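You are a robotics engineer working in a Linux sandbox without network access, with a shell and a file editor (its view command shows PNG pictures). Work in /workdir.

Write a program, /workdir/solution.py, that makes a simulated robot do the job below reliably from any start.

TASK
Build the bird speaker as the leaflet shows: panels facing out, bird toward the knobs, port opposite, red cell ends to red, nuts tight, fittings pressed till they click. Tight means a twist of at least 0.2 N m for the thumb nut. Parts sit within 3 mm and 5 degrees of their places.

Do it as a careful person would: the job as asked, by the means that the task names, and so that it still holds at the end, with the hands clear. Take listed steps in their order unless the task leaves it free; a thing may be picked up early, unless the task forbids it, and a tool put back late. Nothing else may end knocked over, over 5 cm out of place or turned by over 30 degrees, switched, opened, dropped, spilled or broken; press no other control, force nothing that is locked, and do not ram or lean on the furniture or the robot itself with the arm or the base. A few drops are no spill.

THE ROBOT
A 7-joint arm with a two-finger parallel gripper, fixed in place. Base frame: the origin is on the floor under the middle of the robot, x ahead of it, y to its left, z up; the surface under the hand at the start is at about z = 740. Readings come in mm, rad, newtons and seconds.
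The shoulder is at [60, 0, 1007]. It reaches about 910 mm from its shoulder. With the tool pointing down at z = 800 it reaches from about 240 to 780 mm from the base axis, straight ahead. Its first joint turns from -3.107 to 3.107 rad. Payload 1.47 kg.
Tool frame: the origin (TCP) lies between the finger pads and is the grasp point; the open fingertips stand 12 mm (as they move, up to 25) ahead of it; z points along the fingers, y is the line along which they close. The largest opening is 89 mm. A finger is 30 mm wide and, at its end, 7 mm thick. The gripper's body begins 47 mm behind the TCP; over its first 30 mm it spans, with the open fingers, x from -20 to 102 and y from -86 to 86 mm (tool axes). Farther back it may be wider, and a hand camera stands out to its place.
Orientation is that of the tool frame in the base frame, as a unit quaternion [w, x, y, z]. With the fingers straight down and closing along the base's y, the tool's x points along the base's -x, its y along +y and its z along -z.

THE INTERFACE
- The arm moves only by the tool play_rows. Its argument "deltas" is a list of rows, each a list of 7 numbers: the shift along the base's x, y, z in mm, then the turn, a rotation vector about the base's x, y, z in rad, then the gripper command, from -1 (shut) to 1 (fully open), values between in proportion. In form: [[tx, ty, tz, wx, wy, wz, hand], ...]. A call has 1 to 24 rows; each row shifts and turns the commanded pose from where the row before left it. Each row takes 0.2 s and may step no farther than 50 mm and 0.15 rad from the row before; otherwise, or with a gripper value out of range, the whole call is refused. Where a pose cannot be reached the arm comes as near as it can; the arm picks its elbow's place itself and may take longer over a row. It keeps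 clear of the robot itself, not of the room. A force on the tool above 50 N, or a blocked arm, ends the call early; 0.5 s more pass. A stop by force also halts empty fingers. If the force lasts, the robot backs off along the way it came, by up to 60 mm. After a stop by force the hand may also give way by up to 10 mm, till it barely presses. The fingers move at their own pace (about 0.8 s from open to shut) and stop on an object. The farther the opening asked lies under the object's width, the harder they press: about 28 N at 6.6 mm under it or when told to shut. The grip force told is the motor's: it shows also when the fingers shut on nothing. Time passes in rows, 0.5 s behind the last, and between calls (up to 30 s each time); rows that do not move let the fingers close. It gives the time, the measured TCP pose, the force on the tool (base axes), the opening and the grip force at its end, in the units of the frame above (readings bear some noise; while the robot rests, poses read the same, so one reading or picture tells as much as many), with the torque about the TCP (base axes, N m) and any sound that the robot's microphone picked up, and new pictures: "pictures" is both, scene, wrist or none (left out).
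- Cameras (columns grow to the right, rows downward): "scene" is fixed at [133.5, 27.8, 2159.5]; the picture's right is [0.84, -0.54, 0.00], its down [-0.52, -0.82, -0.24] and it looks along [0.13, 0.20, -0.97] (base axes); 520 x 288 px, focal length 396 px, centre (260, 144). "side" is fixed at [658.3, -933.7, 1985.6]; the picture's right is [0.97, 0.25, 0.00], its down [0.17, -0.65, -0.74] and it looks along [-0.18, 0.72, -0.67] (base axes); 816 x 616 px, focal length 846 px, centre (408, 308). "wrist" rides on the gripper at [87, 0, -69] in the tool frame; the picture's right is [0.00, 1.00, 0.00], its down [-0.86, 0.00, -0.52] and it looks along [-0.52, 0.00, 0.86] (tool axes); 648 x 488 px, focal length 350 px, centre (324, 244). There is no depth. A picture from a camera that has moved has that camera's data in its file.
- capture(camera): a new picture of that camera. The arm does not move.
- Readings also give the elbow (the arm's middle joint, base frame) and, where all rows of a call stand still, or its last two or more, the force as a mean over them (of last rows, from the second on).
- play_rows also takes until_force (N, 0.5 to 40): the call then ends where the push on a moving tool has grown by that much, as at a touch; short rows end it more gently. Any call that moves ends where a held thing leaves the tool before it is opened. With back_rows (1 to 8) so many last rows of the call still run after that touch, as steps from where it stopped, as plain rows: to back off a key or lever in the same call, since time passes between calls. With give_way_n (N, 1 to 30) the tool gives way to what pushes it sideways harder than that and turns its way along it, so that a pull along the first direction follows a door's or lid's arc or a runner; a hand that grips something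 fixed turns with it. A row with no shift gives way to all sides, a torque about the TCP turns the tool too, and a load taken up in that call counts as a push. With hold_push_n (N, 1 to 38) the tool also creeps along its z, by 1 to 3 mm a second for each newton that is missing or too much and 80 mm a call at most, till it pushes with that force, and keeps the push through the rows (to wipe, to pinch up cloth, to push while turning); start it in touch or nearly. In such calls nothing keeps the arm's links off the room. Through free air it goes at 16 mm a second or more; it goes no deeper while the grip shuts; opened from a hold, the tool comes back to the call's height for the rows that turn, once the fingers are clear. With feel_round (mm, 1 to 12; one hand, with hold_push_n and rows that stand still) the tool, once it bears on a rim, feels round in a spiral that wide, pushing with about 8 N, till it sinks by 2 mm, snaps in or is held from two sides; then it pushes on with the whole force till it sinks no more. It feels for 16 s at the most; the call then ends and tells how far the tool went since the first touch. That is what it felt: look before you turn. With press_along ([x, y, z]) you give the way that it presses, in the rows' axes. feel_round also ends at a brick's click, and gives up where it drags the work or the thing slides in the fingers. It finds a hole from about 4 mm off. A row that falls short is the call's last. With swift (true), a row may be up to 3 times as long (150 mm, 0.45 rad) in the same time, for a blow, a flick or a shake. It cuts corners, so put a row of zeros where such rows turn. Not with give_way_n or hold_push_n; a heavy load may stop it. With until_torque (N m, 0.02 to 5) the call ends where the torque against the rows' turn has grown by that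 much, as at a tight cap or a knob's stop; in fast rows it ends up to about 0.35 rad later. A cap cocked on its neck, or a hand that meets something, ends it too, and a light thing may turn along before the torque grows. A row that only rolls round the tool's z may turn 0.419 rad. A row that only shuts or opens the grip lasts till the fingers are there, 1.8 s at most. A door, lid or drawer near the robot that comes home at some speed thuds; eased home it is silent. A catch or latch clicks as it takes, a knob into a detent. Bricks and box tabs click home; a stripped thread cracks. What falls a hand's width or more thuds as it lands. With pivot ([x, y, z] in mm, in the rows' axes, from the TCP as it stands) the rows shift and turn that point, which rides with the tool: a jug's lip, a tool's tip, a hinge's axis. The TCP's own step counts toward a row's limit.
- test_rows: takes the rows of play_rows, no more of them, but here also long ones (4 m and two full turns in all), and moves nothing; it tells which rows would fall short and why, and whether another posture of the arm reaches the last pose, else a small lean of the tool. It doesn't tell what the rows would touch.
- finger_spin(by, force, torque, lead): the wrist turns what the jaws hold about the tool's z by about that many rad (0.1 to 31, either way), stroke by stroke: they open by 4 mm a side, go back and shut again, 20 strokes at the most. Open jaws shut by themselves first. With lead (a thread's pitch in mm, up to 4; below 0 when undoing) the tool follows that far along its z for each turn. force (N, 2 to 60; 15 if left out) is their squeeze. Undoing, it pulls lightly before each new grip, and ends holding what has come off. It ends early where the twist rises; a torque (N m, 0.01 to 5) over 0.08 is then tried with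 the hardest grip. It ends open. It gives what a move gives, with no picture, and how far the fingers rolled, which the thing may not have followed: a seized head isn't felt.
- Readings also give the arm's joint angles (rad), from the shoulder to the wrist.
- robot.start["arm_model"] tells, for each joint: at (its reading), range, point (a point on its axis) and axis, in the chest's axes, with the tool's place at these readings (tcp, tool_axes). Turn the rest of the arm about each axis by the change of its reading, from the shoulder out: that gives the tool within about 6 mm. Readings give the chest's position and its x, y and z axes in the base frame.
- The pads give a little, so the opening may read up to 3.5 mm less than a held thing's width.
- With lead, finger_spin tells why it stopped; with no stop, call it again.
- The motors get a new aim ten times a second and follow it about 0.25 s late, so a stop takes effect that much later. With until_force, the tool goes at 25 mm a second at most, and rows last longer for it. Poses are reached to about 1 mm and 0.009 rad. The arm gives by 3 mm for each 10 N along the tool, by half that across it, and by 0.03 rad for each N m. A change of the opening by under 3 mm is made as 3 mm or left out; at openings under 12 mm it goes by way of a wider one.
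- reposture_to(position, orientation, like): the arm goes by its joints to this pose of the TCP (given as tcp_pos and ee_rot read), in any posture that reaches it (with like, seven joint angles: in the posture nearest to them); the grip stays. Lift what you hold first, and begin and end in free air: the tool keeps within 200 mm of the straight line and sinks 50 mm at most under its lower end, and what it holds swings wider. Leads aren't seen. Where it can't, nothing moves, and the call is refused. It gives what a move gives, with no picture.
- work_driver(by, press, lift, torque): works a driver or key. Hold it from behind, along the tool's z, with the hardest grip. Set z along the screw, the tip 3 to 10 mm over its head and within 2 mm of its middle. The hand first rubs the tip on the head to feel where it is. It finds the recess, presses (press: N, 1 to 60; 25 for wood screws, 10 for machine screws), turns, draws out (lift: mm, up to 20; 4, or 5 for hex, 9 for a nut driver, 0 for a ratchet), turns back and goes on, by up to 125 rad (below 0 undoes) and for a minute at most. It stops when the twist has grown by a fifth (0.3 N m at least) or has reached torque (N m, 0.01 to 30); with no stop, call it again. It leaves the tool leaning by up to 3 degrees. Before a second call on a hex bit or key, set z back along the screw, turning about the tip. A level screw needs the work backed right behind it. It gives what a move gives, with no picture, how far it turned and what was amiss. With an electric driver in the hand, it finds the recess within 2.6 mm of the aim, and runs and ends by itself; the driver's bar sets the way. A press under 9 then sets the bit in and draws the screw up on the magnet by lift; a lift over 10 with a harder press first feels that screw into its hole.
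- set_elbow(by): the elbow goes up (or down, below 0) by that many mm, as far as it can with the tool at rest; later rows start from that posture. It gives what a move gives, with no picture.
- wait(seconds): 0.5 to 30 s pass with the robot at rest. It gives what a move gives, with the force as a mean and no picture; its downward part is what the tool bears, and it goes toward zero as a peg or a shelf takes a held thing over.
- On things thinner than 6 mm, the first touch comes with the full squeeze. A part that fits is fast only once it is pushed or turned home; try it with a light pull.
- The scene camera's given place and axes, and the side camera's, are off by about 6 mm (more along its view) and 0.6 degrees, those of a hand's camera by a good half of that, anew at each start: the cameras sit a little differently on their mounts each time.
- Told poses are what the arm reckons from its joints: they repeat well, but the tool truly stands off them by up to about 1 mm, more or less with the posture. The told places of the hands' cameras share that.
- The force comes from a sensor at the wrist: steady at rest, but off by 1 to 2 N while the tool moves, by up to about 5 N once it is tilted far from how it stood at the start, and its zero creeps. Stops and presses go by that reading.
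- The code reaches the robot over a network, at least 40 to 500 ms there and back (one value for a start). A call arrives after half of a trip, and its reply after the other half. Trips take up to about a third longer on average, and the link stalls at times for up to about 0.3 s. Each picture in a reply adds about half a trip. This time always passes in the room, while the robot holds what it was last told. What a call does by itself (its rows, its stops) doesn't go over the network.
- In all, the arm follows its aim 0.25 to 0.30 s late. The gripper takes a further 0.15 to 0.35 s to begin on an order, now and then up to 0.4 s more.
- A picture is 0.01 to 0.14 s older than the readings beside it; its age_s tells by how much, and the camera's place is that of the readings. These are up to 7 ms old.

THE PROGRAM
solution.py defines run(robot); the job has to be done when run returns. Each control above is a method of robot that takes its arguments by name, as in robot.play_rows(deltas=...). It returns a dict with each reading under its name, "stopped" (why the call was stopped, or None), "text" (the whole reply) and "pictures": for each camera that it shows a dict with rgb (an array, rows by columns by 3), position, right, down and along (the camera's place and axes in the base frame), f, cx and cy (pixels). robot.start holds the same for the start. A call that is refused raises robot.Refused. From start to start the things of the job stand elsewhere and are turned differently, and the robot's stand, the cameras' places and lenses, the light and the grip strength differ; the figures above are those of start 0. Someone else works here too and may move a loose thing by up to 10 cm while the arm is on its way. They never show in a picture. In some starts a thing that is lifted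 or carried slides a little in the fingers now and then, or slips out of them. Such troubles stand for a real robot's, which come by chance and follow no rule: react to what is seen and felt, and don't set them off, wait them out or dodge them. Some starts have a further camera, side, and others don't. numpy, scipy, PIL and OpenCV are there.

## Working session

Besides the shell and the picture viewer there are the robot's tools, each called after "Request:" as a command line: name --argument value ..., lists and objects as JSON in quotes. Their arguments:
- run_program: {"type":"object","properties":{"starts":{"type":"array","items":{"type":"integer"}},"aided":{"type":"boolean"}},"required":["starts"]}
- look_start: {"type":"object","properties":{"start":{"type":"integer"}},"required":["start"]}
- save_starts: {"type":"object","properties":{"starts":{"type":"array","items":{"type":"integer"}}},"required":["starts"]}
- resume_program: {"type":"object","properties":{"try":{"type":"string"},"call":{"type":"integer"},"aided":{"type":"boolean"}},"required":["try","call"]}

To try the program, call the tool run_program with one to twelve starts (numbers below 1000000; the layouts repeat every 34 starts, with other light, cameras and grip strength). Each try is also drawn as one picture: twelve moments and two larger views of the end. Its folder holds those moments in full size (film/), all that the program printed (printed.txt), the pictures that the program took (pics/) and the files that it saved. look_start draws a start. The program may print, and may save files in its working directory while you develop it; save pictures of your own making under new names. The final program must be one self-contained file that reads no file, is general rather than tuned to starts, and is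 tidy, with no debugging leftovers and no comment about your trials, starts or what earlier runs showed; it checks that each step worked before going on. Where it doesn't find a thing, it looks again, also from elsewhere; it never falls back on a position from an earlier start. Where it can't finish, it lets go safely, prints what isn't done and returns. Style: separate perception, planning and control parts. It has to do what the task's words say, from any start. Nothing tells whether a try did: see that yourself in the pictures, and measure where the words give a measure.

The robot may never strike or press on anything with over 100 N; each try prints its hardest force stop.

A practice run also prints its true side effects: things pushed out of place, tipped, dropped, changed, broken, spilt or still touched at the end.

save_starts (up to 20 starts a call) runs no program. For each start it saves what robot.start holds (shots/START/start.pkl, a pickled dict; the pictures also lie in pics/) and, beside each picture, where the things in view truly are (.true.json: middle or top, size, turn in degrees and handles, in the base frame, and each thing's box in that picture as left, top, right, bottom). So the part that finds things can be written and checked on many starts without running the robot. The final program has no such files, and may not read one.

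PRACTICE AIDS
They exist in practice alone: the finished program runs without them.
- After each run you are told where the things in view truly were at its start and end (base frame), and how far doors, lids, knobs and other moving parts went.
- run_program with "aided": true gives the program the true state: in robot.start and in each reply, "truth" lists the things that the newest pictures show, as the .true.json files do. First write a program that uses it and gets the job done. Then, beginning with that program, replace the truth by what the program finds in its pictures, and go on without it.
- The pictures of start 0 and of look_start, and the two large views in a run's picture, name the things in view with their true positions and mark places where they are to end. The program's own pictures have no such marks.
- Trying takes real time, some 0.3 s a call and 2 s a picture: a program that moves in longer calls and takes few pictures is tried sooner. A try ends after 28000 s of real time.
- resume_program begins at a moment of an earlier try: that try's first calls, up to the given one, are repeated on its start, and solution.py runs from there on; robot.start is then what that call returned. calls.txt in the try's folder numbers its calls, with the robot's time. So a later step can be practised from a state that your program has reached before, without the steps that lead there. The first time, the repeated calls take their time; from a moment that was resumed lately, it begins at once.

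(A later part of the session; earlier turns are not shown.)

```bash
cd /workdir; cat src/e_scene.py; cat dev/pv.py dev/om.py dev/core.py
```

```text
# =============================================================================
# Perception: what is known of the bench
# =============================================================================

BORNE_OUT = 0.42    # the least merit of a fit that is believed
CLEAR_EDGES = 0.55  # with so much support a part is believed even where shadow or sheen hides its colour


@dataclass(eq=False)
class Thing:
    kind: Kind
    frame: np.ndarray
    face: str = ""
    shape: Shape = None     # with all that is built on it
    carving: np.ndarray = None

    def __post_init__(self):
        self.shape = self.shape or self.kind.shape

    @property
    def top(self):
        return carry(self.frame, self.shape.skin)[:, 2].max()

    @property
    def middle(self):
        return carry(self.frame, self.kind.fall.middle)

    @property
    def fallen(self):
        return tilt_of(self.frame) > UPRIGHT


class Scene:
    """The plinth with all that is built on it, the leaflet, the trays and the loose parts."""

    def __init__(self):
        self.bench = 740.0
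        self.plinth = None
        self.leaflet = None
        self.trays = {}
        self.loose = []
        self.lost = []      # parts as they were last known
        self.to_do = leaflet_steps()

    def build(self, step):
        self.to_do.remove(step)
        self.plinth.shape = Shape().add(self.plinth.shape, np.eye(4)).add(step.kind.shape, step.seat)

    def obstacles(self, without=None):
        things = (self.plinth, self.leaflet, *self.trays.values(), *self.loose)
        return [(thing.shape, thing.frame) for thing in things if thing and thing is not without]

    def rest(self, kind):
        return flat(0, 0, self.bench + kind.stands)

    def all_of(self, *kinds):
        return [thing for thing in self.loose if thing.kind in kinds]

    def missing(self, kind):
        return sum(step.kind is kind for step in self.to_do) - len(self.all_of(kind))

    def floor_at(self, point):
        """The height of the level surface under a point."""
        def within(thing, half_sizes, centre=(0, 0)):
            return (np.abs(carry(inverse(thing.frame), point)[:2] - centre) < half_sizes).all()

        if within(self.plinth, (69, 69)) and all(step.kind is not BOARD for step in self.to_do):
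            return self.bench + BOX_TOP
        if within(self.plinth, (77, 100), (0, -23)):
            return self.bench + DECK
        return self.bench + TRAY_FLOOR * any(within(tray, (130, 145)) for tray in self.trays.values())

    def calibrate(self, views):
        """Finds how the camera sits on its mount, and the bench's height, from views round the plinth."""
        for reach in (7, 3, 2):
            self.plinth.frame = fit_mount(views, PLINTH.shape, self.plinth.frame, reach)
        self.bench = self.plinth.frame[2, 3]
        return min(fit_shape([view], PLINTH.shape, self.plinth.frame, [1e-4] * 6, reach=1).support for view in views)

    def read_holders(self, views):
        """Turns each cell's seat so that its red end comes to the holder's red end."""
        reds = [view.likeness("red") for view in views]
        for step in (step for step in self.to_do if step.kind is CELL):
            seats = either_way(step.seat)
            shares = [colour_share(views, reds, carry(self.plinth.frame @ seat, HOLDER_END)) for seat in seats]
            note("holder", *shares)
            step.seat = seats[np.argmax(shares)]

    def locate(self, views, kinds, near, radius):
        """Looks anew for all the parts of these kinds, as they stand in their tray."""
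        self.loose = [thing for thing in self.loose if thing.kind not in kinds]
        for kind in kinds:
            for certainty, frame in find(views, kind, self.rest(kind), near, radius, self.missing(kind), self.obstacles()):
                note("found", kind.name, certainty, frame[:3, 3])
                if certainty > (0.2 if kind.guises > 1 else 0.28):
                    self.loose.append(Thing(kind, frame))

    def worth(self, views, kind, fit):
        """The merit of a fit, less where it floats or sinks in, or where a thing of its colour lies right behind it."""
        points, middle = carry(fit.frame, kind.shape.skin), carry(fit.frame, kind.fall.middle)
        others = around(fit.frame, self.obstacles(), 350)
        gap = min(points[:, 2].min() - self.floor_at(middle), gap_between(kind.shape, fit.frame, others))
        alike = [(thing.shape, thing.frame) for thing in self.loose if thing.kind.paint[0][0] == kind.paint[0][0]]
        backed = np.mean([not view.sees(np.array([2 * middle - view.eye]), alike)[0] for view in views])
        mark = np.clip(mark_evidence(views, kind, fit.frame), -0.1, 0.1)
        return merit(views, kind, fit) + mark - 0.3 * backed ** 2 - 0.02 * np.clip(abs(gap) - 3, 0, 10)

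    def search(self, views, kind, near, radius):
        """Poses of a part that may lie anyhow round a place, each with its worth; the best first."""
        others = around(pose(near), self.obstacles(), radius + 300)
        floors = {self.floor_at(near + offset) for offset in band(0, radius + 10, 0, 60)}
        standing = {self.rest(kind)[2, 3], *(() if kind in (PANEL, CARD) else (kind.lying(np.eye(4), floor)[2, 3] for floor in floors))}
        level = [fit_close(views, kind, frame, others)
                 for height in standing for _, frame in find(views, kind, flat(0, 0, height), near, radius, 1, others)]
        level += [fit_lying(views, kind, guess, others)
                  for guess in fallen_guesses(views, kind, kind.fall.rests, floors, near, radius, others)[:8]]
        guesses = fallen_guesses(views, kind, kind.fall.turns, {self.bench + 18, *floors}, near, radius, others)[:12]
        guesses += [thing.frame for thing in self.lost if thing.kind is kind and norm(thing.middle - near) < 30]
        free = sorted(level + [fit_fallen(views, kind, guess, others) for guess in guesses], key=lambda fit: -self.worth(views, kind, fit))
        ranked = [(self.worth(views, kind, fit) + 0.08, fit) for fit in level]
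        ranked += [(self.worth(views, kind, fit), fit) for fit in free + [polish(views, kind, fit, others) for fit in free[:2]]]
        return [(worth, levelled(kind, fit.frame)) for worth, fit in sorted(ranked, key=lambda entry: -entry[0])
                if not overlaps(kind.shape, fit.frame, others)]

    def hints(self, views, kind):
        """Places anywhere on the bench at which a lost part may lie; the likeliest first."""
        near, others = self.plinth.frame[:3, 3], self.obstacles()
        guesses = [frame for _, frame in find(views, kind, self.rest(kind), near, 600, self.missing(kind) + 1, others)]
        guesses += fallen_guesses(views, kind, kind.fall.turns[::2], [self.bench + 5], near, 600, others)[:8]
        fits = [fit_fallen(views, kind, guess, others) for guess in guesses]
        places = []
        for fit in sorted(fits, key=lambda fit: -merit(views, kind, fit) - 0.1 * fit.support):
            place = carry(fit.frame, kind.fall.middle)
            if all(norm(place - other) > 100 for other in places):
                note("hint", kind.name, merit(views, kind, fit), fit.support, place)
                places.append(place)
        return places[:self.missing(kind) + 1]

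    def lose(self, thing):
        self.loose = [other for other in self.loose if other is not thing]
        self.lost.append(thing)

    def retrieve(self, views, kind, near, radius):
        """Looks round a place for a lost part. Gives it if it shows."""
        ranked = self.search(views, kind, near, radius)
        for worth, frame in ranked[:2]: note("search", kind.name, worth, carry(frame, kind.fall.middle).round(1), np.degrees(tilt_of(frame)))
        if not ranked or ranked[0][0] < BORNE_OUT + 0.08:
            return None
        part = Thing(kind, ranked[0][1])
        show("found", views, [(kind.shape, part.frame)])
        former = min((thing for thing in self.lost if thing.kind is kind), key=lambda thing: distance(thing.frame, part.frame), default=part)
        self.lost = [thing for thing in self.lost if thing is not former]
        if kind is PANEL and part.fallen:
            read_fallen_panel(views, part, former, self.obstacles())
        if kind is POST and part.fallen:
            part.frame = min(part.frame, end_for_end(kind, part.frame), key=lambda frame: distance(frame, former.frame))
        self.loose.append(part)
        return part

    def review(self, views, near, radius):
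        """Checks the parts thought to lie round a place, and looks there for lost ones. Gives those that it finds."""
        known = [thing for thing in self.loose if norm(thing.middle[:2] - near[:2]) < radius - 15]
        found = [self.retrieve(views, kind, near, radius) for kind in PARTS for _ in range(self.missing(kind))]
        for thing in known:
            if not self.refit(thing, views, fit_leaning if thing.kind is PANEL else fit_standing):
                self.lose(thing)
        if any(thing in self.lost for thing in known):
            found += [self.retrieve(views, kind, near, radius) for kind in PARTS for _ in range(self.missing(kind))]
        return [part for part in found if part]

    def locate_tray(self, views, kind, parts):
        """Looks for the tray round some parts, the first of which lies square in it. Tells whether it shows."""
        places = np.array([part.frame[:2, 3] for part in parts])
        guess = flat(*(places.min(axis=0) + places.max(axis=0)) / 2, self.bench, yaw_of(parts[0].frame))
        yaws = np.add.outer(spaced(4), np.linspace(-0.08, 0.08, 9)).ravel()
        others = [(part.shape, part.frame) for part in parts]
        fit = max((fit_resting(views, kind, start, others, 2, 0.02)
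                   for start in edge_guesses(views, kind.shape, turns(guess, yaws), others, 50)[:4]), key=lambda fit: fit.support)
        note("tray", fit.support, twist_of(inverse(parts[0].frame) @ fit.frame))
        if fit.support > 0.4:
            self.trays[kind] = Thing(kind, fit.frame)
        return fit.support > 0.4

    def free_slots(self):
        """The panels' slots that nothing stands in or lies on."""
        things = [(thing.shape, thing.frame) for thing in self.loose]
        slots = [self.trays[CASE_TRAY].frame @ slot for slot in SLOTS]
        return [slot for slot in slots if gap_between(PANEL.shape, slot, things) > 2]

    def follow(self, host, views, load=(), lost=False):
        """Updates the pose of the plinth or of a tray, which may have slid. Tells whether the views confirm it."""
        guess, spread = host.frame, [3, 3, 0.3, 1e-4, 1e-4, 0.02]
        others = around(guess, [*self.obstacles(without=host), *load], 300)
        fit = fit_shape(views, host.shape, guess, spread, others)
        if lost or fit.support < 0.55:
            guess = edge_guesses(views, host.shape, turns(guess, np.linspace(-0.15, 0.15, 15)), others, 16)[0]
            fit = max(fit, fit_shape(views, host.shape, guess, spread, others), key=lambda fit: fit.support)
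        note(host.kind.name, fit.support, twist_of(inverse(host.frame) @ fit.frame))
        if fit.support > 0.45:
            host.frame = shifted(fit.frame, (self.bench + host.kind.stands - fit.frame[2, 3]) * Z)
        return fit.support > 0.45

    def refit(self, thing, views, fitter):
        """Updates a loose part's pose from close views. Tells whether they confirm it."""
        kind, fitter = thing.kind, fit_loose if thing.fallen else fitter
        fit = fitter(views, kind, thing.frame, around(thing.frame, self.obstacles(without=thing), 300))
        note("spot", fit.support, paint_share(views, kind, fit.frame), twist_of(inverse(thing.frame) @ fit.frame))
        show("spot", views, [(kind.shape, fit.frame)])
        unmoved = distance(fit.frame, thing.frame) < 1
        if fit.support < (BORNE_OUT if unmoved else CLEAR_EDGES) and merit(views, kind, fit) < BORNE_OUT:
            return False
        thing.frame = levelled(kind, fit.frame) if thing.fallen else fit.frame
        return True

    def fit_on_seat(self, views, step):
        """Where a part is that should lie on its seat, or at least over it; None if it isn't there."""
        place, shape, others = self.plinth.frame @ step.seat, step.kind.shape, self.obstacles()
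        heights = np.arange(0, step.mouth + 6, 2.0)
        best = heights[np.argmax(edge_share(views, shape, place, others, np.outer(heights, Z)))]
        fit = max((fit_shape(views, shape, shifted(place, height * Z), [0.4, 0.4, 2, 0.015, 0.015, 0.02], others)
                   for height in {0.0, best}), key=lambda fit: fit.support)
        note("seated", fit.support, paint_share(views, step.kind, fit.frame), twist_of(inverse(place) @ fit.frame))
        show("seated", views, [(shape, fit.frame), (self.plinth.shape, self.plinth.frame)])
        clear = step.kind in CASE and fit.support >= CLEAR_EDGES
        return fit.frame if clear or merit(views, step.kind, fit) >= BORNE_OUT else None


def paint_share(views, kind, frame):
    paint = kind.paint if tilt_of(frame) < UPRIGHT else kind.fall.paint
    return min(colour_share(views, [view.likeness(colour) for view in views], carry(frame, points)) for colour, points in paint)


def merit(views, kind, fit):
    """How well edges and colours together bear a fit out."""
    paint = paint_share(views, kind, fit.frame)
    return fit.support * (0.5 + paint) if paint > 0.12 and fit.support > 0.3 else 0.0


def fit_close(views, kind, guess, others):
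    """Fits a part that has hardly moved since it was last seen."""
    return fit_resting(views, kind, guess, others, 2, 0.03)


def fit_standing(views, kind, guess, others):
    """Fits a part near the guess. It may have been nudged, or be turned to one of its look-alikes."""
    fit = fit_resting(views, kind, guess, others, 6, 0.06)
    if kind.guises > 1:
        shares = guise_shares(views, kind, fit.frame, others)
        if shares.max() > shares[0] + 0.05:
            note("guises", shares)
            fit = fit_resting(views, kind, turned(fit.frame, spaced(len(shares))[np.argmax(shares)]), others, 1.0, 0.03)
    for _, frame in find(views, kind, flat(0, 0, guess[2, 3]), guess[:3, 3], 25, others=others):
        afresh = fit_resting(views, kind, frame, others, 1.0, 0.03)
        if merit(views, kind, afresh) > max(merit(views, kind, fit), 0.5 * fit.support) + 0.1:
            note("afresh", merit(views, kind, fit), merit(views, kind, afresh))
            fit = afresh
    return fit


def fit_leaning(views, kind, guess, others):
    """Fits a panel near the guess. It may lean either way in its slot."""
    frames = [upright(guess) @ pose(turn=lean * X) for lean in np.linspace(-SLOT_LEAN, SLOT_LEAN, 15)]
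    starts = [guess, *edge_guesses(views, kind.shape, frames, others, 21, 1.0)[:3]]
    return max((fit_close(views, kind, start, others) for start in starts), key=lambda fit: fit.support)


def read_fallen_panel(views, panel, former, others):
    """Makes out which side of a fallen panel is up, and which edge is its top."""
    view = max(views, key=lambda view: abs(unit(view.eye - panel.middle) @ panel.frame[:3, 1]))
    frame = min(either_way(panel.frame), key=lambda frame: (view.eye - panel.middle) @ frame[:3, 1])
    fits = [fit_loose(views, PANEL, spun(frame, angle), around(frame, others, 350)) for angle in spaced(4)]
    relief, face = read_panel(view, fits[0].frame)
    sided = [fit.frame if relief > PLAIN_BACK else either_way(fit.frame)[1] for fit in fits]
    scores = [fit.support - 0.04 * angle_between(frame, former.frame) for fit, frame in zip(fits, sided)]
    if relief > PLAIN_BACK and former.face == "bird" and former.carving is not None:
        likes = [np.mean([same_carving(carving(view, fit.frame), former.carving) for view in views]) for fit in fits]
        note("carving", np.array(likes))
        scores = np.add(scores, likes)
    note("fallen panel", np.array([fit.support for fit in fits]), relief, face)
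    panel.frame, panel.carving = sided[np.argmax(scores)], former.carving
    panel.face = face if relief > PLAIN_BACK and not former.face else former.face


def fit_held(view, kind, held, grip, others):
    """Where a part lies in the hand. It tends to sag; a knock may also shift and turn it between the pads."""
    down = -view.tool[2, :3]
    pads = view.tool @ pose((0, 0, finger_length(grip.width) - 5), np.arctan2(down[0], down[2]) * Y)
    guess, expected = view.tool @ held, len(visible_edges(view, kind.shape, view.tool @ held, others)[0])

    def likeliest(axis, angles, x, y, z):
        slides = np.stack(np.meshgrid(x, y, z), -1).reshape(-1, 3)
        frames, shifts = [pads @ pose(turn=angle * axis) @ inverse(pads) @ guess for angle in angles], slides @ pads[:3, :3].T
        shares = np.array([edge_share([view], kind.shape, frame, others, shifts, expected) for frame in frames])
        oddness = np.add.outer(40 * np.abs(angles), norm(slides[:, :2]) + np.maximum(0.15 * slides[:, 2], -slides[:, 2]))
        swing, shift = np.unravel_index(np.argmax(shares - 0.03 * np.log1p(oddness)), shares.shape)
        return shifted(frames[swing], shifts[shift])

    if grip.makeshift:
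        guess = likeliest(X, np.linspace(-0.25, 0.25, 81), np.arange(-4, 4.1), np.arange(-3.5, 3.6, 0.5), np.arange(-16, 4.1, 4))
    moved = likeliest(Y, np.linspace(-0.3, 0.3, 21), np.arange(-10, 10.1, 0.5), 0.0, np.arange(-10, 14.1, 0.5))
    spread = [0.5, 0.6, 1.0, 0.03 if grip.makeshift else 0.004, 0.012, 0.004]
    stays, moves = (fit_shape([view], kind.shape, start, spread, others, 2.0, inverse(start) @ pads) for start in (guess, moved))
    fit = moves if moves.support > max(stays.support + 0.03, 0.35) else stays
    return Fit(inverse(view.tool) @ fit.frame, fit.support)
# pv.py RUN scale n n n : raw wrist pictures
exec(open('/workdir/dev/core.py').read())
R=Run(sys.argv[1]); s=float(sys.argv[2]); ims=[]
for a in sys.argv[3:]:
    n=int(a.split(':')[0]); n=min(k for k in R.f if k>=n); im=R.view(n).rgb
    if ':' in a: x0,y0,x1,y1=eval(a.split(':')[1]); im=im[y0:y1,x0:x1]
    im=zoom(im,s).copy(); cv2.putText(im,str(n),(3,14),0,.5,(255,255,0)); ims.append(im)
save(ims,W=1400)
# om.py RUN scale pattern call... : overlay pictures cropped round the green dots
import sys,glob,cv2,numpy as np
d=sorted(glob.glob(f'/workdir/runs/{sys.argv[1]}*'))[0]; s=float(sys.argv[2]); ims=[]
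for n in sys.argv[4:]:
    for f in sorted(glob.glob(f'{d}/o_{int(n):04d}_*{sys.argv[3]}*.jpg'))[-1:]:
        im=cv2.imread(f); g=(im[...,1].astype(int)-np.maximum(im[...,0],im[...,2])>70)
        ys,xs=np.nonzero(g)
        if len(xs): im=im[max(ys.min()-60,0):ys.max()+60,max(xs.min()-60,0):xs.max()+60]
        im=(255*(im/255.)**.7).astype(np.uint8)
        im=cv2.resize(im,None,fx=s,fy=s,interpolation=cv2.INTER_AREA); cv2.putText(im,n,(3,14),0,.5,(0,255,255)); ims.append(im)
W=1400;x=y=h=0;pos=[]
for i in ims:
    if x+i.shape[1]>W and x: x=0;y+=h;h=0
    pos.append((x,y)); x+=i.shape[1]+2; h=max(h,i.shape[0]+2)
C=np.zeros((y+h,max(p[0]+i.shape[1] for p,i in zip(pos,ims)),3),np.uint8)
for (x,y),i in zip(pos,ims): C[y:y+i.shape[0],x:x+i.shape[1]]=i
cv2.imwrite('/workdir/v/m.png',C)
import sys,pickle,glob,time
for f in sorted(glob.glob('/workdir/src/[a-y]_*.py')): exec(compile(open(f).read(),f,'exec'))
def note(*a): print(*a) if VERBOSE else None
def show(*a): pass
trace=show; VERBOSE=False
import os; os.system('rm -f /workdir/v/m.png')
np.set_printoptions(suppress=True,linewidth=200,precision=3)
def load(run): return pickle.load(open(f'/workdir/runs/{run}/log.pkl','rb'))
def truth(L):
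    T={}
    for e in L:
        for t in e['truth'] or []: T[(t['name'],tuple(t['centre']))]=t
    return list(T.values())
def mkview(pic,w,mount):
    v=View(pic,w,mount); v.rgb=pic['rgb']; return v
def views(L,name,mount): return [mkview(e['pic'],e['w'],mount) for e in L if e['name']==name]
def overlay(view,items,s=3,others=(),crop=True,pad=25):
    im=cv2.resize(view.rgb,None,fx=s,fy=s,interpolation=cv2.INTER_CUBIC); A=[]
    for shape,frame in items:
        P,T=visible_edges(view,shape,frame,[o for o in list(items)+list(others) if o[1] is not frame])
        if not len(P): continue
        uv=(view.project(carry(frame,P))+.5)*s-.5; A.append(uv); k=2 if s>1.4 else 1
        for u,v in uv: im[int(round(v)):int(round(v))+k,int(round(u)):int(round(u))+k]=(0,255,0)
    if crop and A:
        A=np.vstack(A); lo=np.maximum(A.min(0)-pad,0).astype(int); hi=(A.max(0)+pad).astype(int); im=im[lo[1]:hi[1],lo[0]:hi[0]]
    return im
def save(ims,fn='/workdir/v/m.png',W=1950):
    x=y=h=0; pos=[]
    for i in ims:
        if x+i.shape[1]>W and x: x=0;y+=h;h=0
        pos.append((x,y)); x+=i.shape[1]+2; h=max(h,i.shape[0]+2)
    C=np.zeros((y+h,max(p[0]+i.shape[1] for p,i in zip(pos,ims)),3),np.uint8)
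    for (x,y),i in zip(pos,ims): C[y:y+i.shape[0],x:x+i.shape[1]]=i
    cv2.imwrite(fn,C[...,::-1])
import json
class Run:
    def __init__(s,name):
        s.d=sorted(glob.glob(f'/workdir/runs/{name}*'))[0]; s.w=pickle.load(open(s.d+'/widths.pkl','rb'))
        fs=sorted(glob.glob(s.d+'/pics/*_wrist.png'),key=lambda f:int(f.split('/')[-1].split('_')[0]))
        s.f=dict(zip(s.w,fs[len(fs)-len(s.w):]))
        try: s.states=pickle.load(open(s.d+'/states.pkl','rb')); s.mount=s.states[0]['mount'].copy()
        except Exception: s.states=[]; s.mount=np.eye(4)
        s.truth=[]
        for l in open(s.d+'/replies.txt'):
            if "[('" in l: s.truth.append((int(l.split()[0]),eval(l[l.index("[('"):])))
    def view(s,n):
        p=json.load(open(s.f[n][:-3]+'json')); p['rgb']=cv2.imread(s.f[n])[...,::-1].copy(); v=mkview(p,s.w[n],s.mount); v.call=n; return v
def gam(im,g=.6): return (255*(im/255.)**g).astype(np.uint8)
def zoom(im,s): return cv2.resize(im,None,fx=s,fy=s,interpolation=cv2.INTER_CUBIC)
K={k.name:k for k in (*PARTS,CASE_TRAY,FITTINGS_TRAY,PLINTH,LEAFLET)}
def scene_at(R,built):
    st=[s for s in R.states if s['built']==built][0]; S=Scene(); th=lambda d: d and Thing(**dict(d,kind=K[d['kind']]))
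    S.bench=st['bench']; S.plinth=th(st['plinth']); S.leaflet=th(st['leaflet'])
    S.loose=[th(d) for d in st['loose']]
    for k,d in zip((FITTINGS_TRAY,CASE_TRAY),st['trays']): S.trays[k]=Thing(k,max(either_way(d['frame']),key=lambda f:f[:2,1]@f[:2,3]))
    for s in S.to_do[:built]: S.build(s)
    return S
```

```bash
cd /workdir; python3 dev/pv.py 049_start76 1 596 600 606 607 620 633 634 645; grep -n "KNOB" src/b_parts.py; grep "^60[0-9] \|^63[0-9] " runs/049_start76/replies.txt | grep -o "^[0-9]*\|('knob[^)]*)[^)]*)" | tr '\n' ' ' | cut -c1-1500
```

```text
464:NUT, SPEAKER, GRILLE, KNOB = nut_kind(), speaker_kind(), grille_kind(), knob_kind()
465:FITTINGS, CASE = (BOARD, CELL, SPEAKER, GRILLE, NUT, KNOB, CARD), (PANEL, POST)
496:            *(Step("knob", KNOB, flat(x, -100, 25.8), 11.8, catch=10.0) for x in (-40, 40))]
600 601 602 603 604 605 606 607 608 609 630 631 632 633 634 635 636 637 638 639 
```

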